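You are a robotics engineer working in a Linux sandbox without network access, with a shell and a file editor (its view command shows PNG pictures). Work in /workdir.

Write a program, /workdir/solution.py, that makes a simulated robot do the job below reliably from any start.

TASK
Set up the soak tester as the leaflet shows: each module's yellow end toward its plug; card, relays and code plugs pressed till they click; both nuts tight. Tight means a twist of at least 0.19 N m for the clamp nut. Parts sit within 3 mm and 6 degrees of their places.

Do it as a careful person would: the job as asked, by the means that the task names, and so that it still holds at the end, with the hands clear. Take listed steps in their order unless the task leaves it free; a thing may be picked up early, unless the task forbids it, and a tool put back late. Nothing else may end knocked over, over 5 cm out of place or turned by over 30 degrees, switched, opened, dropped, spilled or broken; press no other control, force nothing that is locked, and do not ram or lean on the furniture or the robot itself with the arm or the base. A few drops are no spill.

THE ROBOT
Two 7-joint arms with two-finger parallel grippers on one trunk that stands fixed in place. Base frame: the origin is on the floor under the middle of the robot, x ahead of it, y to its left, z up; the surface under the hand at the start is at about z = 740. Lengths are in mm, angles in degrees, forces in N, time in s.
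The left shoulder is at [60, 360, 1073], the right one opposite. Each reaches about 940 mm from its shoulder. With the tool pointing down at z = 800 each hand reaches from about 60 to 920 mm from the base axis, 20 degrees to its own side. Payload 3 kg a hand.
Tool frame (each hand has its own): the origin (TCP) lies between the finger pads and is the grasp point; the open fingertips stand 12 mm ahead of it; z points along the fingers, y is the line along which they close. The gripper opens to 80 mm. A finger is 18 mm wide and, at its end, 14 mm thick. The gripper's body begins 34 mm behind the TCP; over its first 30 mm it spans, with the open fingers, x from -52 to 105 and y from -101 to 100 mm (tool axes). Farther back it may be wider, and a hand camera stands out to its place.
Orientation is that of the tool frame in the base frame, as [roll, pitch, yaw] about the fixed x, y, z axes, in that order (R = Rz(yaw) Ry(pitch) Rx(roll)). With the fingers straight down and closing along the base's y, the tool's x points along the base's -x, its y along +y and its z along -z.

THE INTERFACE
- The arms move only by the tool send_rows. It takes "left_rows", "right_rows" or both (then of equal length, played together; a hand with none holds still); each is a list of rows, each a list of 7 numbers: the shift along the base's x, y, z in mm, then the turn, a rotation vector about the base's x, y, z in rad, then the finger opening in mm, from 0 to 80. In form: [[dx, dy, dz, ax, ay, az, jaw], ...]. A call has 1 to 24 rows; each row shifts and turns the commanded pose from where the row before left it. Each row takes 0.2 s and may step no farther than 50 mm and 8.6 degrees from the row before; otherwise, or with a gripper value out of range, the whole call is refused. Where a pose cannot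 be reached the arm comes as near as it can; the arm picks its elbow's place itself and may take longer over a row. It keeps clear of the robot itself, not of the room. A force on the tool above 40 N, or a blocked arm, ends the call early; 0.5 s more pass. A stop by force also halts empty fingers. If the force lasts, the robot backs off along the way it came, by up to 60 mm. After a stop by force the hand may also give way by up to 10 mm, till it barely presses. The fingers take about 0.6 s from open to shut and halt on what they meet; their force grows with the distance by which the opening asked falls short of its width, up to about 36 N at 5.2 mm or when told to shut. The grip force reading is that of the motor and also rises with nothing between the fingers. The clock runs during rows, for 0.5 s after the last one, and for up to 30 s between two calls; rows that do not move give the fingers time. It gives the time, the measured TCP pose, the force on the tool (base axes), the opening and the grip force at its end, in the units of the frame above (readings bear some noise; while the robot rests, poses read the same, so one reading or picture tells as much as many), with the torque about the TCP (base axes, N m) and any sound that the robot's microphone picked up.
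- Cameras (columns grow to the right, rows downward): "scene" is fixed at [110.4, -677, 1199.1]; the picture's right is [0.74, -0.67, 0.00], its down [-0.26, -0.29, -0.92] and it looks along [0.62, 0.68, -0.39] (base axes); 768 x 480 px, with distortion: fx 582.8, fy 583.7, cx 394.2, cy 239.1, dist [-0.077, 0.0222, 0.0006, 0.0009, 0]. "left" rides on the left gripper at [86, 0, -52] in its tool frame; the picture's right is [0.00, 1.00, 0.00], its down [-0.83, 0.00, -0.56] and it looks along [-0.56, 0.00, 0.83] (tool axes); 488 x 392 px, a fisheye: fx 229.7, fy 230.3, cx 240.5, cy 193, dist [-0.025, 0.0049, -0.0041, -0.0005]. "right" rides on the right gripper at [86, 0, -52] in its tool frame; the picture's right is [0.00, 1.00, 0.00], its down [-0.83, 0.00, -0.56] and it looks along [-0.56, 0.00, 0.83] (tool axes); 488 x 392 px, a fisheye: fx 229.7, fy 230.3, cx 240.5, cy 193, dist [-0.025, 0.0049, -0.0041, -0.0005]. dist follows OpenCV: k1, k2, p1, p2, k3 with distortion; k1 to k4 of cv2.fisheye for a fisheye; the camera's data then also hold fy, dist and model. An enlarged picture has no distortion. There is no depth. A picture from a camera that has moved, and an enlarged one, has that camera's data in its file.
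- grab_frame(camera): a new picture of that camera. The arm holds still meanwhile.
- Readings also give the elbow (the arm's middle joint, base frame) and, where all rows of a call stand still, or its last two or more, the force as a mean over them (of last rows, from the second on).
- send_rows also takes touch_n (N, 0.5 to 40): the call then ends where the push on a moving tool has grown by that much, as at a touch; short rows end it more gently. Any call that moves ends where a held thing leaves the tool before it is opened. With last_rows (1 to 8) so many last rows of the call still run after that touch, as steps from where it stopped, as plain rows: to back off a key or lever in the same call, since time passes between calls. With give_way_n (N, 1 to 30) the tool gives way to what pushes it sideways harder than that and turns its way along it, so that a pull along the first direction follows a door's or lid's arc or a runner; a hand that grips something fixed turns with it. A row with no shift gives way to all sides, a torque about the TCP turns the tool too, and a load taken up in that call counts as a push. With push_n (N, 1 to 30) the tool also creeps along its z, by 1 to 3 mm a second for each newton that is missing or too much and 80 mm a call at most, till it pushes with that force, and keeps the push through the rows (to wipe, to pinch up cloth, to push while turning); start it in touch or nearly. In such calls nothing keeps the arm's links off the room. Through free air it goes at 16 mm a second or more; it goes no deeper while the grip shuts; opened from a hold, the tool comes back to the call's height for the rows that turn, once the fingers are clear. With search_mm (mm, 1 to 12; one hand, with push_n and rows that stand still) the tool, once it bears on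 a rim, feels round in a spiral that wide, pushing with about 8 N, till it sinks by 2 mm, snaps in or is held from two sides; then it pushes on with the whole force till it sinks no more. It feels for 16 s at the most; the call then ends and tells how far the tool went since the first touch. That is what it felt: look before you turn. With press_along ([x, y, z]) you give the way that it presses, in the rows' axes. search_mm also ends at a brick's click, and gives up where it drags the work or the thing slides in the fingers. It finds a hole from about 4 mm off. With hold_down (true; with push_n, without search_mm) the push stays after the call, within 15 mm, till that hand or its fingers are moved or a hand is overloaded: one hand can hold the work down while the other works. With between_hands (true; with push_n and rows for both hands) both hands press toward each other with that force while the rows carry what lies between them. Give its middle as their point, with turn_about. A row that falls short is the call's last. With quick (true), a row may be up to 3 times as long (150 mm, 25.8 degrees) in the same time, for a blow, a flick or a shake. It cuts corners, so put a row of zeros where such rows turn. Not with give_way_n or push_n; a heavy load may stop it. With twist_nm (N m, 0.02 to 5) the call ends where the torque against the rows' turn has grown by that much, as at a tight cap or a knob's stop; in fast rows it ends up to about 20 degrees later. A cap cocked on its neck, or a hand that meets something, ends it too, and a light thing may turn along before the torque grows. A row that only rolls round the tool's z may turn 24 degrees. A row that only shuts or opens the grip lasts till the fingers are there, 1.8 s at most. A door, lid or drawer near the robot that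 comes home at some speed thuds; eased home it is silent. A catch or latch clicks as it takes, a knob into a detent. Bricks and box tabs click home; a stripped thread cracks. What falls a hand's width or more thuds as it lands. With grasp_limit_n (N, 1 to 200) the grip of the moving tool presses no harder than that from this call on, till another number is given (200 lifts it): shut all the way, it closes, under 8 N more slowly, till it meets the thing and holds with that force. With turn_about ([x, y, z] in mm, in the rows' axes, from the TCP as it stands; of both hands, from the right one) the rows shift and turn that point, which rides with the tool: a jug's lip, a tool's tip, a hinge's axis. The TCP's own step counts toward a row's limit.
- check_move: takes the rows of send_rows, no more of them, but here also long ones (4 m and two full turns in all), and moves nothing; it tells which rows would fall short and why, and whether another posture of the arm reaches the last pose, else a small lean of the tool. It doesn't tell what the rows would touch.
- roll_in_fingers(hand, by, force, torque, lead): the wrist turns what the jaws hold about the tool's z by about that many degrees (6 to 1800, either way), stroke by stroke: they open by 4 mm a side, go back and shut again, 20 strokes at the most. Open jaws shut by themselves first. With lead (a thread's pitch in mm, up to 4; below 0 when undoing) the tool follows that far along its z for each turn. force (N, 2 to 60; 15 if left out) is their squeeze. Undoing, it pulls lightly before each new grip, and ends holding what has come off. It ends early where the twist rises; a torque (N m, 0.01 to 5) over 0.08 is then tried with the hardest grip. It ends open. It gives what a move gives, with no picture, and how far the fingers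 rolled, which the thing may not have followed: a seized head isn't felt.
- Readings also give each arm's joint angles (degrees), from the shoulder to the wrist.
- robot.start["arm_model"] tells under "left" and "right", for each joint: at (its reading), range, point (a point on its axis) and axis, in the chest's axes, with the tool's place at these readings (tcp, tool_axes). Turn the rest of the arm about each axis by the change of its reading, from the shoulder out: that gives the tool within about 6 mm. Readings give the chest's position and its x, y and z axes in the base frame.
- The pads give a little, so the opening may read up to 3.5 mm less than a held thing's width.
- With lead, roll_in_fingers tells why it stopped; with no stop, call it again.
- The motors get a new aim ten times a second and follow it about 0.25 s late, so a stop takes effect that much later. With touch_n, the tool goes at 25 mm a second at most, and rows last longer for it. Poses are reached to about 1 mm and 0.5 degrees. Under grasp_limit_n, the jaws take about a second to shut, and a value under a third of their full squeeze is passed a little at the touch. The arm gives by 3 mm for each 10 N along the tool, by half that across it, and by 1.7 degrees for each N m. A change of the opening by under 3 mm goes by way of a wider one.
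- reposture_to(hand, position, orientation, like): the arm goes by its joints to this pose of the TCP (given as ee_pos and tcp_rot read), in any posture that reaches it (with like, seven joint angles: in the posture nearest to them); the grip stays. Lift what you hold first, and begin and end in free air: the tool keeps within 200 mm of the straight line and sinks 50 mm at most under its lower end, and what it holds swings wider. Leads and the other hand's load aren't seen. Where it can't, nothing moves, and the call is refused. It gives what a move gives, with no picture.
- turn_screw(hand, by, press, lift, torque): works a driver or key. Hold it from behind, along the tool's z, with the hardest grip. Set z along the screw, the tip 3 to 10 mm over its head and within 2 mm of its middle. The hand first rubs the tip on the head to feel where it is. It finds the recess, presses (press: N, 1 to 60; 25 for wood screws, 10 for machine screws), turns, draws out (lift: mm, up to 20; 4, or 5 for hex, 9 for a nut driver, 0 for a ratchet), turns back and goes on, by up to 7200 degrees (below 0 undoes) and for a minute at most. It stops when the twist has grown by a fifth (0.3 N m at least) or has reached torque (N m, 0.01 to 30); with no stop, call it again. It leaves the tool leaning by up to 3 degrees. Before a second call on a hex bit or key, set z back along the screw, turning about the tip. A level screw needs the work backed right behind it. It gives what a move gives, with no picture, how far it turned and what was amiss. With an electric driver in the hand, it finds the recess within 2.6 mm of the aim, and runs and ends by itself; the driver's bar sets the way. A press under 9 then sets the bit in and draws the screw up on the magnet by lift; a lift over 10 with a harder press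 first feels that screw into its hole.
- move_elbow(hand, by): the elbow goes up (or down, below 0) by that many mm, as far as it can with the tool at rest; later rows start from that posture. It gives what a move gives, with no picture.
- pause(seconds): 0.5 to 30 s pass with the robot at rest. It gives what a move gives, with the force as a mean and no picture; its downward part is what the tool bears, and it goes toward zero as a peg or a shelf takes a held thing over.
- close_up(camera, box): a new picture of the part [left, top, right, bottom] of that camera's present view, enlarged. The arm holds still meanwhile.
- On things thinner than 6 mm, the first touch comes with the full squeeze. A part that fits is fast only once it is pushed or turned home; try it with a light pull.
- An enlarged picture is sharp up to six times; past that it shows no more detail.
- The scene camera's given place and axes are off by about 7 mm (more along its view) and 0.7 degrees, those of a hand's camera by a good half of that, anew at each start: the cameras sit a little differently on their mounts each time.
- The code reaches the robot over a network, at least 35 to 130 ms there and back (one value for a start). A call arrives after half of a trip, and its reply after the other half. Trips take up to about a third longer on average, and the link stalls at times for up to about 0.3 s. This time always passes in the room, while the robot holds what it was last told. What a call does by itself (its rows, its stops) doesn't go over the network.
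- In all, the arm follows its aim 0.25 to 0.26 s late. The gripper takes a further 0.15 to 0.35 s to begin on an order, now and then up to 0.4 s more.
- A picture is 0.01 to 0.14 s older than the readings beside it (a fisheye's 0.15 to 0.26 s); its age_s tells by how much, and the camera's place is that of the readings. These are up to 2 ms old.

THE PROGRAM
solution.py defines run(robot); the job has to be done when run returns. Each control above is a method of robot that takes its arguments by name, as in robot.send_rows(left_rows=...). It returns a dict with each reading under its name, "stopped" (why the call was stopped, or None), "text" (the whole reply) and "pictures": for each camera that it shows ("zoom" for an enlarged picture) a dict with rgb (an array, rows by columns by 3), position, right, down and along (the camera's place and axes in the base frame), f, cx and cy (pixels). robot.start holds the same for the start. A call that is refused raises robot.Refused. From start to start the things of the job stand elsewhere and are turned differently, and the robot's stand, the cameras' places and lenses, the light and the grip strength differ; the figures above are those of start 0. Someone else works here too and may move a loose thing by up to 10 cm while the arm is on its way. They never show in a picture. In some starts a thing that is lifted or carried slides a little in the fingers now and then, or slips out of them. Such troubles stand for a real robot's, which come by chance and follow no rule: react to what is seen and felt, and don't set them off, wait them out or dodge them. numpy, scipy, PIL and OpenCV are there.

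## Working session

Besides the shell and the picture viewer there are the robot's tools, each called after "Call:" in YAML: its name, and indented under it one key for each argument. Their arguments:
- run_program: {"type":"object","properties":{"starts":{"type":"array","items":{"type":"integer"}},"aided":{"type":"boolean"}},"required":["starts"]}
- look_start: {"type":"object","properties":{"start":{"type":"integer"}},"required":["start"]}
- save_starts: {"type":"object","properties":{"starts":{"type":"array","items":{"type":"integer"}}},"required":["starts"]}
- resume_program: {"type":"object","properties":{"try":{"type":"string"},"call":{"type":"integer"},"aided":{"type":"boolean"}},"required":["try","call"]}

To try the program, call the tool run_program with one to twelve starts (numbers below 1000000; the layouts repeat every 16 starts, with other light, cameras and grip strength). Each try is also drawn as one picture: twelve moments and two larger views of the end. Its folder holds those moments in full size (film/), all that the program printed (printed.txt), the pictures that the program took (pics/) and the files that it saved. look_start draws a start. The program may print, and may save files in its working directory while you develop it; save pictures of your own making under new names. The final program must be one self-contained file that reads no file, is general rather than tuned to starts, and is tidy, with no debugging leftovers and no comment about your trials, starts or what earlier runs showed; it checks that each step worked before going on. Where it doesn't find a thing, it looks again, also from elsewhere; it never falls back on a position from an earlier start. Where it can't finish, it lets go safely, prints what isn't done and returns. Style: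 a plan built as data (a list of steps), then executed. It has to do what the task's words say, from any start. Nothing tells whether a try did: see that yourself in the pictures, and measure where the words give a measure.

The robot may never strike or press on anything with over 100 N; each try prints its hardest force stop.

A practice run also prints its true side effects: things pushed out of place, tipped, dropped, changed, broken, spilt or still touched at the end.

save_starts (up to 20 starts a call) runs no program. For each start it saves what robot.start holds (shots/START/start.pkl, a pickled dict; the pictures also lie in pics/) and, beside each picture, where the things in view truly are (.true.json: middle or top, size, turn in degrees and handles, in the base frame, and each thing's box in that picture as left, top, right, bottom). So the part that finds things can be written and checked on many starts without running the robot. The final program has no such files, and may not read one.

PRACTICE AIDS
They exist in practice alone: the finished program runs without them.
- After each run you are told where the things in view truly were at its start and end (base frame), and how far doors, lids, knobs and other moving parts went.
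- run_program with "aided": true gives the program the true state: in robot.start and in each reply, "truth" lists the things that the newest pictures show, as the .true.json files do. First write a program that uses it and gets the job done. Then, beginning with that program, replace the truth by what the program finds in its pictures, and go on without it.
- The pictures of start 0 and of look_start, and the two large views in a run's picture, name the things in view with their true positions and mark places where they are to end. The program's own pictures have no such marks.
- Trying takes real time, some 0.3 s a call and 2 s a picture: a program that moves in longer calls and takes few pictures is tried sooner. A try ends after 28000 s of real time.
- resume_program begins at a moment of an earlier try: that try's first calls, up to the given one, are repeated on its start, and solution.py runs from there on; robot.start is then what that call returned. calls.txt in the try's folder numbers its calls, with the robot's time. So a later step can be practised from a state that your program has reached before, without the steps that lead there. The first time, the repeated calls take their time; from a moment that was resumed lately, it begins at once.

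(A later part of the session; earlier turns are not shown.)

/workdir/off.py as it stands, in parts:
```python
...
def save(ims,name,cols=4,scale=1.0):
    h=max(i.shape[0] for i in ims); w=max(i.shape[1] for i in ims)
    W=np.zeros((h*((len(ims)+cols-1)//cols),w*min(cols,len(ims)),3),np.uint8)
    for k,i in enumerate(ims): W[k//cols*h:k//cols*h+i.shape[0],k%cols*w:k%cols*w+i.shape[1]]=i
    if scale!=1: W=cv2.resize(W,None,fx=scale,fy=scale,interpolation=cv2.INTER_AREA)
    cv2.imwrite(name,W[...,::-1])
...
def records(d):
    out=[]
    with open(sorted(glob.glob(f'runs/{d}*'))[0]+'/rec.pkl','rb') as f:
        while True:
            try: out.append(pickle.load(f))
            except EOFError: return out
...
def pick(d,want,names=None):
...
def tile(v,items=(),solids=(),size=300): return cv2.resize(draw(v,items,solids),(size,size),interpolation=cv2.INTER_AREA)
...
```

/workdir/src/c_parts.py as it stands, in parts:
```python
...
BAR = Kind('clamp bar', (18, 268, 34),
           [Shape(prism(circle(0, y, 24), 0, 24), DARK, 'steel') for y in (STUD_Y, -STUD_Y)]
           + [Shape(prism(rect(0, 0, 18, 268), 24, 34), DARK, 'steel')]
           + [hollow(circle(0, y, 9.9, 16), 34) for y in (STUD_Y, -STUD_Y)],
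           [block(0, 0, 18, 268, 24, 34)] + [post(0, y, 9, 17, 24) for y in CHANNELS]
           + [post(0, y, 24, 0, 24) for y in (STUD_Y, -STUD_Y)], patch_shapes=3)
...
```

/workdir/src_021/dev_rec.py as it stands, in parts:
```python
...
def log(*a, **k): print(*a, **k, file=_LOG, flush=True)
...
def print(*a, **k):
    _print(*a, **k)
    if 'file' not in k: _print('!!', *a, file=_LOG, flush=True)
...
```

Call:
run_program:
  starts: [0,1,2,3,4,5]

```text
start 0: the program crashed; ended at 112 s after 74 calls; force stops 0; side effects: none; picture: runs/022_start0/film.png
truly, at the start (base frame, mm): test socket middle [614.0, 19.0, 745.0], turned -75.0 degrees; test socket middle [685.0, 115.0, 745.0], turned -122.0 degrees; test socket middle [823.0, 154.0, 745.0], turned -64.0 degrees; test socket middle [688.0, 200.0, 745.0], turned -62.0 degrees; reference module middle [620.0, 279.0, 744.0], turned -121.0 degrees; reference module middle [790.0, 374.0, 744.0], turned -111.0 degrees; reference module middle [740.0, 274.0, 744.0], turned -57.0 degrees; reference module middle [683.0, 350.0, 744.0], turned -99.0 degrees; clamp bar middle [913.0, 123.0, 757.0], turned -82.0 degrees; logger card middle [903.0, -392.0, 769.0], turned -111.0 degrees; relay middle [743.0, -256.0, 750.0], turned -107.0 degrees; relay middle [792.0, -270.0, 750.0], turned -82.0 degrees; relay middle [671.0, -253.0, 750.0], turned -86.0 degrees; relay middle [835.0, -330.0, 750.0], turned -73.0 degrees; code plug middle [597.0, -299.0, 748.0], turned -85.0 degrees; code plug middle [645.0, -131.0, 748.0], turned -115.0 degrees
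truly, at the end (base frame, mm): test socket middle [614.0, 19.0, 745.0], turned -75.0 degrees; test socket middle [685.0, 115.0, 745.0], turned -122.0 degrees; test socket middle [823.0, 154.0, 745.0], turned -64.0 degrees; test socket middle [688.0, 200.0, 745.0], turned -62.0 degrees; reference module middle [620.0, 279.0, 744.0], turned -121.0 degrees; reference module middle [790.0, 374.0, 744.0], turned -111.0 degrees; reference module middle [740.0, 274.0, 744.0], turned -57.0 degrees; reference module middle [683.0, 350.0, 744.0], turned -99.0 degrees; clamp bar middle [913.0, 123.0, 757.0], turned -82.0 degrees; logger card middle [903.0, -392.0, 769.0], turned -111.0 degrees; relay middle [743.0, -256.0, 750.0], turned -107.0 degrees; relay middle [792.0, -270.0, 750.0], turned -82.0 degrees; relay middle [671.0, -253.0, 750.0], turned -86.0 degrees; relay middle [835.0, -330.0, 750.0], turned -73.0 degrees; code plug middle [597.0, -299.0, 748.0], turned -85.0 degrees; code plug middle [645.0, -131.0, 748.0], turned -115.0 degrees
Traceback (most recent call last):
  File "solution.py", line 2253, in run
    leg = cell.to_front(part); goal = leg.goal; roll = rng.choice((-1, 1)) * 32
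                                      ^^^^^^^^
AttributeError: 'NoneType' object has no attribute 'goal'

start 1: the program ran to its end; ended at 840 s after 432 calls; force stops 0; side effects: soak bar on the floor; picture: runs/022_start1/film.png
truly, at the start (base frame, mm): test socket middle [663.0, 26.0, 745.0], turned -111.0 degrees; test socket middle [668.0, 157.0, 745.0], turned -97.0 degrees; test socket middle [798.0, 154.0, 745.0], turned -81.0 degrees; test socket middle [804.0, 224.0, 745.0], turned -113.0 degrees; reference module middle [736.0, 237.0, 744.0], turned -119.0 degrees; reference module middle [651.0, 265.0, 744.0], turned -98.0 degrees; reference module middle [723.0, 291.0, 744.0], turned -69.0 degrees; reference module middle [804.0, 286.0, 744.0], turned -121.0 degrees; clamp bar middle [884.0, 276.0, 757.0], turned -94.0 degrees; logger card middle [929.0, -387.0, 769.0], turned -85.0 degrees; relay middle [691.0, -196.0, 750.0], turned -98.0 degrees; relay middle [793.0, -232.0, 750.0], turned -102.0 degrees; relay middle [751.0, -293.0, 750.0], turned -78.0 degrees; relay middle [661.0, -358.0, 750.0], turned -119.0 degrees; code plug middle [787.0, -360.0, 748.0], turned -82.0 degrees; code plug middle [693.0, -119.0, 748.0], turned -92.0 degrees
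truly, at the end (base frame, mm): test socket middle [663.0, 26.0, 745.0], turned -111.0 degrees; test socket middle [668.0, 157.0, 745.0], turned -97.0 degrees; test socket middle [798.0, 154.0, 745.0], turned -81.0 degrees; test socket middle [804.0, 224.0, 745.0], turned -113.0 degrees; reference module middle [736.0, 237.0, 744.0], turned -119.0 degrees; reference module middle [651.0, 265.0, 744.0], turned -98.0 degrees; reference module middle [723.0, 291.0, 744.0], turned -69.0 degrees; reference module middle [804.0, 286.0, 744.0], turned -121.0 degrees; clamp bar middle [352.0, 341.0, 17.0], turned -34.0 degrees; logger card middle [846.0, -50.0, 779.0], turned -90.0 degrees; relay middle [691.0, -196.0, 750.0], turned -98.0 degrees; relay middle [793.0, -232.0, 750.0], turned -102.0 degrees; relay middle [751.0, -293.0, 750.0], turned -78.0 degrees; relay middle [661.0, -358.0, 750.0], turned -119.0 degrees; code plug middle [787.0, -360.0, 748.0], turned -82.0 degrees; code plug middle [693.0, -119.0, 748.0], turned -92.0 degrees
clamp bar: the clamp bar is not where it was
clamp bar: no clamp bar is within reach
clamp bar: no clamp bar is within reach
clamp bar: no clamp bar is within reach
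clamp bar: no clamp bar is within reach
clamp bar: no clamp bar is within reach
NOT DONE clamp bar: given up
SETUP the right arm was stopped: out of reach
card: no card is within reach

start 2: the program ran to its end; ended at 1556 s after 664 calls; force stops 0; side effects: none; picture: runs/022_start2/film.png
truly, at the start (base frame, mm): test socket middle [697.0, 113.0, 745.0], turned -55.0 degrees; test socket middle [709.0, 214.0, 745.0], turned -101.0 degrees; test socket middle [808.0, 155.0, 745.0], turned -81.0 degrees; test socket middle [774.0, 226.0, 745.0], turned -84.0 degrees; reference module middle [614.0, 199.0, 744.0], turned -80.0 degrees; reference module middle [709.0, 285.0, 744.0], turned -70.0 degrees; reference module middle [833.0, 229.0, 744.0], turned -61.0 degrees; reference module middle [837.0, 350.0, 744.0], turned -131.0 degrees; clamp bar middle [906.0, 214.0, 757.0], turned -82.0 degrees; logger card middle [859.0, -392.0, 769.0], turned -61.0 degrees; relay middle [688.0, -146.0, 750.0], turned -90.0 degrees; relay middle [698.0, -206.0, 750.0], turned -83.0 degrees; relay middle [679.0, -377.0, 750.0], turned -80.0 degrees; relay middle [765.0, -454.0, 750.0], turned -70.0 degrees; code plug middle [630.0, -299.0, 748.0], turned -83.0 degrees; code plug middle [750.0, -204.0, 748.0], turned -86.0 degrees
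truly, at the end (base frame, mm): test socket middle [697.0, 113.0, 745.0], turned -55.0 degrees; test socket middle [709.0, 214.0, 745.0], turned -101.0 degrees; test socket middle [814.0, 106.0, 745.0], turned -90.0 degrees; test socket middle [770.0, 207.0, 745.0], turned -122.0 degrees; reference module middle [656.0, 277.0, 747.0], turned 177.0 degrees; reference module middle [709.0, 285.0, 744.0], turned -70.0 degrees; reference module middle [843.0, 214.0, 744.0], turned -12.0 degrees; reference module middle [837.0, 350.0, 744.0], turned -131.0 degrees; clamp bar middle [723.0, 111.0, 757.0], turned -170.0 degrees; logger card middle [846.0, -50.0, 779.0], turned -90.0 degrees; relay middle [688.0, -146.0, 750.0], turned -90.0 degrees; relay middle [698.0, -206.0, 750.0], turned -83.0 degrees; relay middle [679.0, -377.0, 750.0], turned -80.0 degrees; relay middle [765.0, -454.0, 750.0], turned -70.0 degrees; code plug middle [630.0, -299.0, 748.0], turned -83.0 degrees; code plug middle [750.0, -204.0, 748.0], turned -86.0 degrees
clamp bar: the clamp bar is not where it was
clamp bar: no clamp bar is within reach
clamp bar: the left arm was stopped: stopped in row 24 (left hand): the held thing left the tool; the commanded pose is n
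clamp bar: the left arm was stopped: stopped in row 4 (left hand): the force on the tool changed by as much as was asked;
clamp bar: the right arm was stopped: stopped in row 6 (right hand): the held thing left the tool; the commanded pose is 
clamp bar: the right arm was stopped: stopped in row 13 (right hand): the held thing left the tool; the commanded pose is
NOT DONE clamp bar: given up
card: the card is not where it was

start 3: the program ran to its end; ended at 675 s after 316 calls; force stops 0; side effects: none; picture: runs/022_start3/film.png
truly, at the start (base frame, mm): test socket middle [596.0, 94.0, 745.0], turned -82.0 degrees; test socket middle [658.0, 230.0, 745.0], turned -75.0 degrees; test socket middle [687.0, 74.0, 745.0], turned -87.0 degrees; test socket middle [810.0, 133.0, 745.0], turned -112.0 degrees; reference module middle [766.0, 215.0, 744.0], turned -132.0 degrees; reference module middle [680.0, 356.0, 744.0], turned -99.0 degrees; reference module middle [837.0, 237.0, 744.0], turned -64.0 degrees; reference module middle [837.0, 320.0, 744.0], turned -108.0 degrees; clamp bar middle [887.0, 270.0, 757.0], turned -93.0 degrees; logger card middle [835.0, -347.0, 769.0], turned -79.0 degrees; relay middle [672.0, -217.0, 750.0], turned -112.0 degrees; relay middle [771.0, -225.0, 750.0], turned -59.0 degrees; relay middle [771.0, -348.0, 750.0], turned -121.0 degrees; relay middle [685.0, -454.0, 750.0], turned -71.0 degrees; code plug middle [628.0, -230.0, 748.0], turned -59.0 degrees; code plug middle [689.0, -146.0, 748.0], turned -58.0 degrees
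truly, at the end (base frame, mm): test socket middle [596.0, 94.0, 745.0], turned -82.0 degrees; test socket middle [658.0, 230.0, 745.0], turned -75.0 degrees; test socket middle [687.0, 74.0, 745.0], turned -87.0 degrees; test socket middle [810.0, 133.0, 745.0], turned -112.0 degrees; reference module middle [766.0, 215.0, 744.0], turned -132.0 degrees; reference module middle [680.0, 356.0, 744.0], turned -99.0 degrees; reference module middle [837.0, 237.0, 744.0], turned -64.0 degrees; reference module middle [837.0, 320.0, 744.0], turned -108.0 degrees; clamp bar middle [788.0, -51.0, 771.0], turned -90.0 degrees; logger card middle [846.0, -50.0, 779.0], turned -90.0 degrees; relay middle [672.0, -217.0, 750.0], turned -112.0 degrees; relay middle [771.0, -225.0, 750.0], turned -59.0 degrees; relay middle [771.0, -348.0, 750.0], turned -121.0 degrees; relay middle [685.0, -454.0, 750.0], turned -71.0 degrees; code plug middle [628.0, -230.0, 748.0], turned -59.0 degrees; code plug middle [689.0, -146.0, 748.0], turned -58.0 degrees

start 4: the program crashed; ended at 113 s after 74 calls; force stops 0; side effects: none; picture: runs/022_start4/film.png
truly, at the start (base frame, mm): test socket middle [641.0, 74.0, 745.0], turned -114.0 degrees; test socket middle [712.0, 169.0, 745.0], turned -62.0 degrees; test socket middle [790.0, 162.0, 745.0], turned -122.0 degrees; test socket middle [785.0, 226.0, 745.0], turned -99.0 degrees; reference module middle [664.0, 245.0, 744.0], turned -99.0 degrees; reference module middle [719.0, 319.0, 744.0], turned -76.0 degrees; reference module middle [714.0, 250.0, 744.0], turned -107.0 degrees; reference module middle [787.0, 328.0, 744.0], turned -119.0 degrees; clamp bar middle [868.0, 230.0, 757.0],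 turned -94.0 degrees; logger card middle [918.0, -387.0, 769.0], turned -54.0 degrees; relay middle [688.0, -146.0, 750.0], turned -96.0 degrees; relay middle [662.0, -246.0, 750.0], turned -120.0 degrees; relay middle [743.0, -250.0, 750.0], turned -104.0 degrees; relay middle [676.0, -408.0, 750.0], turned -92.0 degrees; code plug middle [711.0, -343.0, 748.0], turned -97.0 degrees; code plug middle [644.0, -176.0, 748.0], turned -109.0 degrees
truly, at the end (base frame, mm): test socket middle [641.0, 74.0, 745.0], turned -114.0 degrees; test socket middle [712.0, 169.0, 745.0], turned -62.0 degrees; test socket middle [790.0, 162.0, 745.0], turned -122.0 degrees; test socket middle [785.0, 226.0, 745.0], turned -99.0 degrees; reference module middle [664.0, 245.0, 744.0], turned -99.0 degrees; reference module middle [719.0, 319.0, 744.0], turned -76.0 degrees; reference module middle [714.0, 250.0, 744.0], turned -107.0 degrees; reference module middle [787.0, 328.0, 744.0], turned -119.0 degrees; clamp bar middle [868.0, 230.0, 757.0], turned -94.0 degrees; logger card middle [918.0, -387.0, 769.0], turned -54.0 degrees; relay middle [688.0, -146.0, 750.0], turned -96.0 degrees; relay middle [662.0, -246.0, 750.0], turned -120.0 degrees; relay middle [743.0, -250.0, 750.0], turned -104.0 degrees; relay middle [676.0, -408.0, 750.0], turned -92.0 degrees; code plug middle [711.0, -343.0, 748.0], turned -97.0 degrees; code plug middle [644.0, -176.0, 748.0], turned -109.0 degrees
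Traceback (most recent call last):
  File "solution.py", line 2253, in run
    leg = cell.to_front(part); goal = leg.goal; roll = rng.choice((-1, 1)) * 32
                                      ^^^^^^^^
AttributeError: 'NoneType' object has no attribute 'goal'

start 5: the program ran to its end; ended at 977 s after 452 calls; force stops 0; side effects: none; picture: runs/022_start5/film.png
truly, at the start (base frame, mm): test socket middle [640.0, 154.0, 745.0], turned -80.0 degrees; test socket middle [706.0, 230.0, 745.0], turned -84.0 degrees; test socket middle [723.0, 122.0, 745.0], turned -83.0 degrees; test socket middle [810.0, 178.0, 745.0], turned -46.0 degrees; reference module middle [831.0, 273.0, 744.0], turned -89.0 degrees; reference module middle [766.0, 242.0, 744.0], turned -103.0 degrees; reference module middle [751.0, 290.0, 744.0], turned -104.0 degrees; reference module middle [758.0, 335.0, 744.0], turned -73.0 degrees; clamp bar middle [887.0, 232.0, 757.0], turned -92.0 degrees; logger card middle [894.0, -357.0, 769.0], turned -98.0 degrees; relay middle [775.0, -211.0, 750.0], turned -92.0 degrees; relay middle [820.0, -294.0, 750.0], turned -82.0 degrees; relay middle [661.0, -311.0, 750.0], turned -70.0 degrees; relay middle [656.0, -353.0, 750.0], turned -68.0 degrees; code plug middle [593.0, -269.0, 748.0], turned -133.0 degrees; code plug middle [615.0, -134.0, 748.0], turned -85.0 degrees
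truly, at the end (base frame, mm): test socket middle [640.0, 154.0, 745.0], turned -80.0 degrees; test socket middle [706.0, 230.0, 745.0], turned -84.0 degrees; test socket middle [723.0, 122.0, 745.0], turned -83.0 degrees; test socket middle [810.0, 178.0, 745.0], turned -46.0 degrees; reference module middle [831.0, 273.0, 744.0], turned -89.0 degrees; reference module middle [766.0, 242.0, 744.0], turned -103.0 degrees; reference module middle [751.0, 290.0, 744.0], turned -104.0 degrees; reference module middle [758.0, 335.0, 744.0], turned -73.0 degrees; clamp bar middle [788.0, -50.0, 771.0], turned 90.0 degrees; logger card middle [846.0, -50.0, 779.0], turned -90.0 degrees; relay middle [781.0, -205.0, 750.0], turned -87.0 degrees; relay middle [843.0, -247.0, 750.0], turned -154.0 degrees; relay middle [661.0, -311.0, 750.0], turned -70.0 degrees; relay middle [656.0, -353.0, 750.0], turned -68.0 degrees; code plug middle [593.0, -269.0, 748.0], turned -133.0 degrees; code plug middle [615.0, -134.0, 748.0], turned -85.0 degrees
clamp bar: the right arm was stopped: stopped in row 24 (right hand): the held thing left the tool; the commanded pose is
clamp bar: no clamp bar is within reach
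clamp bar: the left arm was stopped: stopped in row 23 (left hand): the held thing left the tool; the commanded pose is n
clamp bar: the clamp bar is not where it was
SETUP the right arm was stopped: out of reach
card: no card is within reach
```

```bash
cd /workdir; cat > lg.sh <<'EOF'
#!/bin/bash
# short log view
sed -e 's/array//g; s/np.float64//g; s/  locate [a-z ]* [0-9/. ]*\(  locate\)/\1/g; s/\([0-9]\.[0-9]\)[0-9]/\1/g; s/[]()[]//g; s/  */ /g; s/stopped: stopped in//' runs/$1*/log.txt | grep -v "^ seen\|^overhang\|^left \|^right \|^ odd\|^ over " | cut -c1-${2:-190}
EOF
chmod +x lg.sh; for n in 1 3 5; do echo == $n; ./lg.sh 022_start$n; done
```

```text
== 1
survey 0 {} 232.0, -2.3 
 grip 19.4 0.3 -1.3 -1.5 -0.0 -2.5 0.6 0.6
survey 0 {'clamp bar': 1} 232.0, -2.3 
 locate clamp bar -> -125.7, 20.5, 3.4, 1. , -0.0, -0.0, -177 call 116
clamp bar call 116 left via -184.1 280. 0.3 0. 0.9 27.3 -142.7 20.3 -177 grip 24.0 9.4 -122. 12.2 0. 70. 0.
 grip 23.1 -2.3 0.2 0.0 0.2 -1.5 0.4 0.7
 PIVOT? 0.3
 hand 1.6 -0.0 -1.4 0.1 -9.0 -0.3 0.3 23.0
 down 0.4 22. 73. -6. 50. 20. 108. 17.
 locate clamp bar 26/0.1/25 locate clamp bar 30/0.2/179 -> None call 146
clamp bar call 146 right final 8. 0. 0. 0. 1. 3.0 -190. 280. 0 grip 18.0 0. 0. 30.1 6. -6. 90.
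!! clamp bar: the clamp bar is not where it was
TROUBLE call 150 -191.2 280.6 134.9 39. 55. 13. 63. -6. 57. -40.
survey 0 {'clamp bar': 1} 232.0, -2.3 
 locate clamp bar 12/0.1/137 locate clamp bar 51/0.3/7 -> None call 178
 locate clamp bar 68/0.1/90 locate clamp bar 42/0.1/179 47/0.1/3 -> None call 187
!! clamp bar: no clamp bar is within reach
TROUBLE call 187 -183.2 18.3 155.0 48. 22. -16. 120. -5. 26. 38.
survey 1 {'clamp bar': 1} 232.0, -2.3 
 locate clamp bar locate clamp bar 20/0.1/105 -> None call 224
!! clamp bar: no clamp bar is within reach
TROUBLE call 224 -184.0 20.0 154.1 53. 23. -21. 120. -1. 26. 35.
 REPOSTURE right 11. 30. -31. 101. 18. 55. -28.
survey 2 {'clamp bar': 1} 232.0, -2.3 
 locate clamp bar 45/0.0/37 locate clamp bar -> None call 253
 locate clamp bar locate clamp bar 97/0.1/1 -> None call 261
 locate clamp bar 42/0.0/125 locate clamp bar 85/0.1/104 46/0.1/79 -> None call 270
 locate clamp bar 34/0.1/1 15/0.0/99 locate clamp bar 34/0.1/1 -> None call 278
!! clamp bar: no clamp bar is within reach
TROUBLE call 278 -184.9 18.7 155.7 37. 21. -5. 120. -14. 27. 44.
survey 3 {'clamp bar': 1} 232.0, -2.3 
 locate clamp bar 47/0.3/169 locate clamp bar 33/0.3/178 -> None call 306
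 locate clamp bar 37/0.1/86 locate clamp bar 32/0.1/175 33/0.1/3 -> None call 315
!! clamp bar: no clamp bar is within reach
TROUBLE call 315 -183.7 19.4 155.6 46. 22. -14. 120. -6. 26. 39.
survey 4 {'clamp bar': 1} 232.0, -2.3 
 locate clamp bar 56/0.1/34 locate clamp bar -> None call 352
!! clamp bar: no clamp bar is within reach
TROUBLE call 352 -182.0 20.1 154.1 49. 23. -17. 119. -4. 27. 38.
!! NOT DONE clamp bar: given up
 grip 59.5 0.0 -0.3 0.4 0.1 0. -0.2 0.8
!! SETUP the right arm was stopped: out of reach
 hand 0.0 -0.0 -0.0 0.1 0. -0.1 0.8 59.5
 down 6.8 3. 77. -11. 45. 22. 32. -17.
!! card: no card is within reach
TROUBLE call 377 149.7 -339.8 107.5 4. 67. -11. 53. 22. 33. -18.
 REPOSTURE right 8. 29. -28. 100. 16. 55. -27.
survey 0 {'clamp bar': 1} 232.0, -2.3 
 locate card 735/0.6/164 -> 151.1, -338.0, 15.6 , -0.0, 0. , 1. , 5 call 407
card call 407 right final 66. 0. 0. 0. 1. 25.5 149.0 -338.1 5 grip 60.0 0. 0. 42.9 0. -40. 0.
 grip 59.3 -0.0 0.2 0.2 -0.1 0. 0.1 0.7
 hand -0. 0.1 -0.1 -0.1 0. 0.1 0.8 59.3
== 3
survey 0 {} 300.3, 127.3
 grip 19.1 0.2 -0.3 -0.7 0.0 -0.6 0.2 1.0
survey 0 {'clamp bar': 1} 300.3, 127.3
 locate clamp bar 236/0.3/77 locate clamp bar 414/0.7/105 -> -128.5 , -19.6, -2.1, -0.9, -0. , -0.2, 4 call 116
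clamp bar call 116 right via -98.5 -265.2 -1. -0. 0. 84.5 -144.8 -20.7 4 grip 10.0 -13.5 0. 29. -69. -69. 69.
 grip 9.5 0.0 -0.4 -1.1 -0.0 0.7 0.1 0.6
 hand -0.0 0.1 -0.7 -0. 0.4 -0.0 0.8 9.5
 down -2.1 2. 42. -1. 106. 1. 31. -29.
 locate clamp bar -> -87.2, -282.9, -1.2, -0.9, -0. , -0.2, -60 call 141
clamp bar call 141 right via -93.1 -274.4 -0.3 0. 0.9 30.2 -95.3 -268.7 -60 grip 24.0 -10.5 -122. 13.2 110. -0. -143.
 grip 23.2 -0.1 0.1 0.7 -0.1 -1.7 0.1 0.5
 hand 0.4 -0.4 -0.8 -0.3 -5.7 0.3 0.5 23.2
 down 4.0 82. 77. -59. 137. -1. 3. -72.
 REPOSTURE right 28. 39. -54. 99. 36. 60. -38.
 locate clamp bar -> -81.9, -295.0, -1.3, -0.9, -0. , -0.2, -57 call 170
clamp bar call 170 right via -93.1 -274.4 -0.3 0. 0.9 30.2 -90.8 -281.2 -57 grip 24.0 -10.5 -122. 13.2 110. -0. -143.
 grip 23.6 -0.2 0.2 1.0 -0.0 -1.7 -0.0 0.5
 PIVOT? 0.2
 hand 0.5 -0.4 1.5 0.0 -6.1 0.0 0.3 23.0
 down 6.5 81. 76. -60. 137. -13. 4. -62.
 REPOSTURE right 25. 37. -49. 99. 32. 59. -36.
 locate clamp bar 252/0.4/179 -> -85.1, -287.5, 2.4, 0., 0., 1., -67 call 199
clamp bar call 199 right final 8. 0. 0. 0. 1. 5.4 -85.1 -287.5 -67 grip 18.0 0. 0. 29.6 3. -3. 90.
 grip 17.8 0. 0. -0.8 -0.0 0.1 0.0 0.9
 hand -0.0 0.1 -0.2 -0.0 -0.1 0.0 0.9 17.8
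 seated -0.1 -0.0 -0.8 -0.2 0.1 -0.0 0.6
 grip 59.3 -0.0 0.0 0.2 -0. 0. 0.0 0.7
survey 0 {'card': 1} 300.3, 127.3
 locate card 557/0.4/97 -> -85.0, -29.8, -2.5, -0.9, 0.2, 0.1, -48 call 265
FORCED DRAG True
card call 265 left via -155.3 -9.5 -0.9 0.2 0.1 0.0 -95.3 -9.5 -48 grip 0 -18.6 4.9 25.9 -53. -65. 40.
 drag from 1.0 -0.8 0.6 -60. 0. 0. 0.9 -0.7 0.5
 drag to -58.8 0.1 -17.3 4.2 1.1 4. None
 locate card -> -88.4 , -29.6, -3.2, 0.9, -0.2, 0.1, 129 call 288
card call 288 right final 66. 0. 0. 0. 1. 37.8 -98.2 -9.1 129 grip 60.0 13.6 0. 44.0 0. 55. 0.
 grip 58.8 0.0 0.0 0.3 0.1 -0.0 -0.0 0.9
 PIVOT? 0.8
 hand -1.3 -0.1 0.0 0.2 -2.3 -0.1 0.9 58.8
 REPOSTURE right 22. 35. -46. 100. 29. 58. -34.
== 5
survey 0 {} 253.2, -113.6
 grip 19.6 -1.1 0.6 1.9 0.1 1.3 -0.4 0.9
 REPOSTURE left 22. 35. -45. 100. 28. 58. -34.
survey 0 {'clamp bar': 1} 253.2, -113.6
 locate clamp bar -> -152.0, -60.9, -1.5, -0.9, -0. , -0.2, -2 call 117
clamp bar call 117 right via -46.8 -234.4 -0.3 0. 0.9 30.6 -168.5 -60.2 -2 grip 24.0 -10.5 -122. 13.2 110. -0. -143.
 grip 23.4 0.0 0.2 1.1 0.0 -1.7 0.0 0.4
!! clamp bar: the right arm was  row 24 right hand: the held thing left the tool; the commanded pose is
TROUBLE call 130 -149.6 -169.5 62.9 35. 48. -14. 88. -23. 81. -35.
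LOST clamp bar from -168.5 -60.2 2.8 stop -149.6 -169.5 62.9 call 131 
survey 0 {'clamp bar': 1} 253.2, -113.6
 locate clamp bar 229/0.3/22 locate clamp bar locate clamp bar -> None call 160
 REPOSTURE right 5. 28. -25. 101. 14. 54. -26.
 locate clamp bar 7/0.1/106 locate clamp bar 19/0.1/176 -> None call 170
 locate clamp bar 28/0.1/47 locate clamp bar 59/0.2/5 41/0.3/173 -> None call 179
!! clamp bar: no clamp bar is within reach
TROUBLE call 179 -71.7 -193.0 153.0 30. 28. -19. 109. -7. 36. 64.
survey 1 {'clamp bar': 1} 253.2, -113.6
 locate clamp bar 308/0.3/3 -> -25.0, -116.7, 16.5, 0., 0., -1., -36 call 217
clamp bar call 217 right via -98.0 -254. 0.9 0. -0.3 88.4 -25.0 -116.7 -36 grip 24.0 2.1 122. 5.6 166. 0. 69.
 grip 23.8 0.2 -0.3 0.3 -0.2 -1.1 0.1 0.8
 hand 0.2 0.2 -0.8 0.1 -1.7 -0.0 0.9 23.8
 down 0.4 -19. 56. 19. 88. 14. 29. -80.
 locate clamp bar -> -90.6, -241.8, 0.1, 0.9, 0.0, -0.3, -121 call 243
clamp bar call 243 left via -173.5 160. 0.9 0. -0.2 85.3 -98.6 -255.4 -121 grip 24.0 7.1 -122. 9.2 0. 100. 0.
 grip 23.5 0.2 -0.0 1.0 0.0 -0.2 -0.2 0.8
!! clamp bar: the left arm was  row 23 left hand: the held thing left the tool; the commanded pose is n
TROUBLE call 257 -184.8 32.5 72.7 43. 37. -8. 105. 4. 35. 31.
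LOST clamp bar from -98.6 -255.4 6.4 stop -184.8 32.5 72.7 call 258 
survey 2 {} 253.2, -113.6
 locate clamp bar locate clamp bar 43/0.1/2 -> None call 286
clamp bar call 286 right final 8. 0. 0. 0. 1. 6.8 -239.9 -95.1 0 grip 18.0 -0. -25. 29.6 -3. 3. 90.
 REPOSTURE left 12. 30. -34. 101. 20. 55. -30.
!! clamp bar: the clamp bar is not where it was
TROUBLE call 290 -191.2 -112.2 187.8 6. 13. 16. 122. -10. 47. -62.
survey 3 {'clamp bar': 1} 253.2, -113.6
 locate clamp bar 283/0.3/91 -> -101.7 , -102.8, 5.0, -0.9, -0.0, 0.1 , 32 call 320
clamp bar call 320 left via -94.0 -122.3 -0.2 0. 0.9 27.0 -115.4 -112.6 32 grip 24.0 -11.4 122. 12.3 97. -0. -152.
 grip 23.6 -0.6 -0.4 -2.8 0.2 5.4 0.6 0.6
 hand -1.5 -0.7 -1.8 0.1 -7.6 -0.2 0.4 22.9
 down 0.0 58. 55. -16. 90. -62. 43. -50.
 locate clamp bar -> -82.1 , -113.7, 2.1, -0., 0., 1., -147 call 351
clamp bar call 351 right final 8. 0. 0. 0. 1. 18.6 -82.1 -113.7 -147 grip 18.0 -0. -25. 29. 0. 0. 90.
 grip 17.6 -0.1 0.2 -0.9 -0.0 0.5 0.2 1.0
 hand -0.0 -0.0 -0.2 -0.0 -0.2 -0.0 0.8 17.6
 seated 0.0 0.5 -1.0 0.1 0.4 0.1 0.7
 grip 59.6 -0.0 -0.0 -0.0 0.0 0. -0.1 0.8
!! SETUP the right arm was stopped: out of reach
 hand -0. -0.0 -0.1 0.0 -0. -0. 0.8 59.6
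 down 7.8 8. 73. -16. 46. 17. 48. 3.
!! card: no card is within reach
TROUBLE call 397 115.9 -307.5 108.4 9. 65. -17. 52. 16. 51. 3.
survey 0 {} 253.2, -113.6
 locate card 559/0.5/163 -> 115.4 , -305.7, 15.1, -0.0, 0. , 1. , -8 call 426
card call 426 right final 66. 0. 0. 0. 1. 4.0 113.5 -305.4 -8 grip 60.0 0. 0. 42.3 0. -20. 0.
 grip 59.5 0.0 0.0 -0.2 0.0 -0. -0.0 0.8
 hand 0. -0.0 0.0 0.0 -0. -0.0 0.9 59.5
 REPOSTURE right 9. 29. -29. 101. 17. 55. -28.
```

```bash
cd /workdir && ./lg.sh 022_start2 170 | grep -v TROUBLE; cat > t9.py <<'EOF'
from off import *
ims=[]
for d in ('022_start1','022_start3','022_start5'):
    for tag,kind,views,pose in pick(d,('hand',),('clamp bar',))[:4]:
        ims.append(tile(views[0],[(BAR,pose)],size=360))
R=records('022_start1')
for i in range(116,147):
    if R[i][2].get('heard') or i in (130,131,132,133,134,135,136,137,138): print(i,R[i][0],R[i][2].get('heard'),R[i][2].get('left_ee_pos'),R[i][2].get('left_width'),R[i][2].get('left_wrist_force'),R[i][2].get('left_wrist_torque'))
save(ims,'/tmp/a.png',cols=5)
EOF
python t9.py
```

```text
survey 0 {} 278.5, -16.9
 grip 19.3 -0.3 -0.8 0.4 -0.0 -0.8 0.2 0.8
survey 0 {'clamp bar': 1} 278.5, -16.9
 locate clamp bar -> -124.3, -77.5, -1.9, 0.9, 0. , -0.2, -176 call 116
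clamp bar call 116 right via -50. -193.6 0.3 0. 0.9 31.4 -140.7 -78.6 -176 grip 24.0 10.5 122. 13.2 0. 75. 0.
 grip 23.5 0.2 0.3 0.7 -0.1 1.2 0.1 0.4
 PIVOT? 0.2
 hand -0.1 -0.8 -4.3 -0.0 1.9 0.0 0.2 23.0
 down 17.0 44. 46. -21. 104. -35. 62. -39.
 locate clamp bar 201/0.2/62 locate clamp bar locate clamp bar 110/0.1/2 99/0.1/175 -> None call 144
clamp bar call 144 right final 8. 0. 0. 0. 1. 7.4 -50. -200. -90 grip 18.0 0. 0. 29.6 3. -3. 90.
!! clamp bar: the clamp bar is not where it was
 REPOSTURE right 11. 30. -31. 100. 18. 55. -28.
survey 0 {'clamp bar': 1} 278.5, -16.9
 locate clamp bar locate clamp bar locate clamp bar 59/0.0/174 62/0.0/0 -> None call 177
 locate clamp bar 12/0.0/138 locate clamp bar 35/0.2/95 30/0.2/78 -> None call 186
 locate clamp bar 113/0.1/24 locate clamp bar -> None call 196
!! clamp bar: no clamp bar is within reach
survey 1 {'clamp bar': 1} 278.5, -16.9
 locate clamp bar 239/0.3/30 locate clamp bar locate clamp bar 71/0.0/2 58/0.0/177 -> -78.6, -119.7, 16.7, -0.5, -0.0, -0.8, 110 call 234
clamp bar call 234 right via -173.6 -40. -0.9 0. -0.2 86.6 -74.2 -127.5 110 grip 24.0 -3.1 -122. 6.1 -0. -125. -0.
 grip 24.0 0.2 -0.4 5.3 -0.0 6.7 -0.5 0.5
 hand -0.9 -0.1 -3.7 0.1 -5.5 0.1 0.8 24.0
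 down 1.3 6. 64. 39. 78. -27. 67. -133.
 locate clamp bar -> -192.1 , -40.1, -1.1, -0.9, -0. , -0.2, 180 call 262
clamp bar call 262 left via -166.3 -80. -0.3 0. 0.9 30.3 -175.6 -40.2 180 grip 24.0 -10.5 122. 13.2 110. -0. -143.
 grip 23.7 0.1 0.1 1.4 -0.0 -1.8 -0.0 0.4
!! clamp bar: the left arm was  row 24 left hand: the held thing left the tool; the commanded pose is n
LOST clamp bar from -175.6 -40.2 3.2 stop -176.4 -36.1 59.5 call 275 
survey 2 {'clamp bar': 1} 278.5, -16.9
 locate clamp bar 245/0.3/82 locate clamp bar locate clamp bar 33/0.0/3 18/0.0/179 -> -75.3, 65.3, 10.9, 0.9, 0.1 , -0.1, -84 call 303
clamp bar call 303 left via -195.8 40. 0.3 0. 0.9 27.8 -71.9 49.0 -84 grip 24.0 9.4 122. 12.2 0. 70. 0.
 grip 23.0 0.3 -1.6 0.2 -0.1 -4.9 -0.5 0.5
 hand -1.2 -0.0 -9.7 -0.0 -1.5 -0.0 0.7 23.0
 down -5.0 76. 58. -34. 95. -84. 20. -39.
 locate clamp bar locate clamp bar 286/0.4/111 -> -148.1, 34.5, 2.9, -0.3, 0. , -0.9, 1 call 329
clamp bar call 329 left via -176.3 -80. -0.9 0. -0.2 87.1 -154.5 34.4 1 grip 24.0 -2.6 122. 5.8 -0. -130. -0.
!! clamp bar: the left arm was  row 4 left hand: the force on the tool changed by as much as was asked;
survey 3 {} 278.5, -16.9
 locate clamp bar 431/0.5/1 -> -143.3, 41.7, 1.9, -0., -0., -1., -164 call 365
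clamp bar call 365 left via -206.1 -240. 0.9 0. -0.3 88.6 -143.3 41.7 -164 grip 24.0 2.1 -122. 5.6 166. 0. 69.
 grip 23.7 0.0 -0.0 0.8 -0. 0.5 0. 0.7
 PIVOT? 0.4
 hand -0.4 -0.0 2. -0.0 0.8 0.1 0.4 23.2
 down 10.6 68. 57. -25. 91. -7. 20. 64.
 locate clamp bar 360/0.4/0 -> -218.8, -238.2, 1.9, 0., 0., -1., 18 call 396
clamp bar call 396 right via -206.1 40. 0.9 0. -0.3 88.4 -218.8 -238.2 18 grip 24.0 2.1 -122. 5.6 166. 0. 69.
 grip 23.6 0.1 -0.0 1.0 0.1 1.3 -0.0 0.6
 hand 2.1 -0.1 -1.3 -0.5 -2.0 -0.4 1.0 23.6
 down -0.3 52. 49. -11. 99. -36. 18. 80.
 locate clamp bar -> -192.0, 39.3, -1.3, -0.9, -0. , -0.2, -1 call 421
clamp bar call 421 right via -166.3 280. -0.3 0. 0.9 37.0 -208.4 39.6 -1 grip 24.0 -10.3 -122. 8.9 0. -50. 0.
 grip 23.6 0.1 0.1 0.3 -0.0 0.2 0.0 0.8
 PIVOT? 0.4
 hand 1.1 0.6 -0.8 -0.1 -3.2 -0.1 0.4 23.5
 down 0.6 48. 52. -9. 95. -45. 17. 85.
!! clamp bar: the right arm was  row 6 right hand: the held thing left the tool; the commanded pose is 
survey 4 {'clamp bar': 1} 278.5, -16.9
 locate clamp bar 277/0.3/75 -> -139.7, 267.2, -0.8, 0.9, -0. , -0.2, 162 call 475
clamp bar call 475 left via -207. 40. 1. 0. 0. 83.4 -155.3 272.3 162 grip 10.0 12. -0. 29. 69. 69. 69.
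 grip 9.9 1.6 0.4 3.5 -0.0 4.5 0.0 0.8
 hand -0.2 -0.3 -6.0 -0.0 -0.9 -0.2 0.9 9.9
 down -3.5 32. 44. 2. 102. 3. 32. -60.
 locate clamp bar -> -185.9 , 39.8, -0.7, 0.9, -0.0, -0.2, -180 call 501
clamp bar call 501 left via -93.1 285.5 0.3 0. 0.9 46.7 -202.2 39.8 -180 grip 24.0 10.3 -122. 8.9 76. 0. 163.
 grip 23.5 0.3 -0.3 -1.3 0.1 0.3 -0.0 0.8
 PIVOT? 0.2
 hand -0.2 -0.1 -4.4 -0.0 -0.6 0.2 0.3 23.4
 down 4.0 -16. 56. 22. 90. 20. 25. -83.
 locate clamp bar 352/0.4/90 -> -79.4, 261.1, 5.8 , 1. , -0. , -0.0, 122 call 527
clamp bar call 527 right via -125.9 -157.6 0.2 0. 0.9 27.3 -88.4 275.5 122 grip 24.0 11.4 122. 12.3 0. 65. 0.
 grip 23.5 0.3 -0.3 -1.9 -0.1 4.5 0.0 0.5
!! clamp bar: the right arm was  row 13 right hand: the held thing left the tool; the commanded pose is
!! NOT DONE clamp bar: given up
LOST clamp bar from -88.4 275.5 6.0 stop -182.9 109.5 76.7 call 541 
 grip 59.5 -0.0 0.1 0.8 -0.0 0. 0.2 0.8
survey 0 {'clamp bar': 1, 'card': 1} 278.5, -16.9
 locate card 511/0.3/117 -> -78.6, 36.1, -2.9, -0.8, 0. , 0.4, 0 call 584
FORCED DRAG True
card call 584 left via -159.2 36.1 -0.8 0. 0.4 0.0 -99.2 36.1 0 grip 0 -19.5 0.0 32.7 -0. -63. -0.
 drag from 0.6 -0.0 -0.1 -60. 0. 0. -0.3 0.1 0.6
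 drag to -58.5 0.1 -19.5 2.6 0.4 3.7 None
 locate card 115/0.1/89 locate card 124/0.2/168 93/0.2/4 -> None call 604
card call 604 left final 66. 0. 0. 0. 1. 11.7 -157.3 36.3 0 grip 60.0 -5.3 0. 43.1 69. -0. -166.
!! card: the card is not where it was
survey 0 {'clamp bar': 1, 'card': 1} 278.5, -16.9
 locate card -> -79.0, 36.1, -3.8, 0.9 , 0. , 0.4, 180 call 636
card call 636 left final 66. 0. 0. 0. 1. 14.4 -99.7 36.1 180 grip 60.0 6.1 0. 27.3 0. 55. 0.
 REPOSTURE right 8. 30. -28. 100. 17. 55. -27.
 grip 59.8 -0. 0.0 0.4 -0.1 -0. 0.1 0.7
 PIVOT? 0.5
 hand -0.1 -0.0 -0.2 0.1 -0.9 -0.1 1.0 59.8
130 send_rows None [615.8, 101.0, 826.1] 23.0 [0.1, -0.6, -1.7] [-0.15, 0.07, 0.0]
131 send_rows None [602.2, 105.3, 770.4] 23.0 [-0.2, -0.4, 0.8] [0.28, 0.03, -0.03]
132 close_up None None None None None
133 send_rows None [603.0, 106.2, 769.0] 23.1 [0.3, -2.2, 1.5] [0.49, 0.13, 0.2]
134 send_rows None [604.6, 108.0, 759.3] 23.1 [-1.5, 1.3, 1.1] [0.45, 0.09, 0.32]
135 send_rows thud [604.4, 108.1, 759.0] 27.9 [-0.7, 0.1, 0.2] [0.0, 0.0, -0.01]
136 send_rows None [626.6, 107.5, 778.7] 27.9 [-0.8, -0.6, 1.0] [-0.01, 0.01, 0.0]
137 send_rows None [627.2, 108.2, 832.6] 27.9 [0.2, -1.1, -0.7] [0.01, 0.0, 0.0]
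138 send_rows None [647.8, 286.6, 900.8] 80.2 [1.0, -0.6, -0.3] [0.02, 0.01, -0.01]
```

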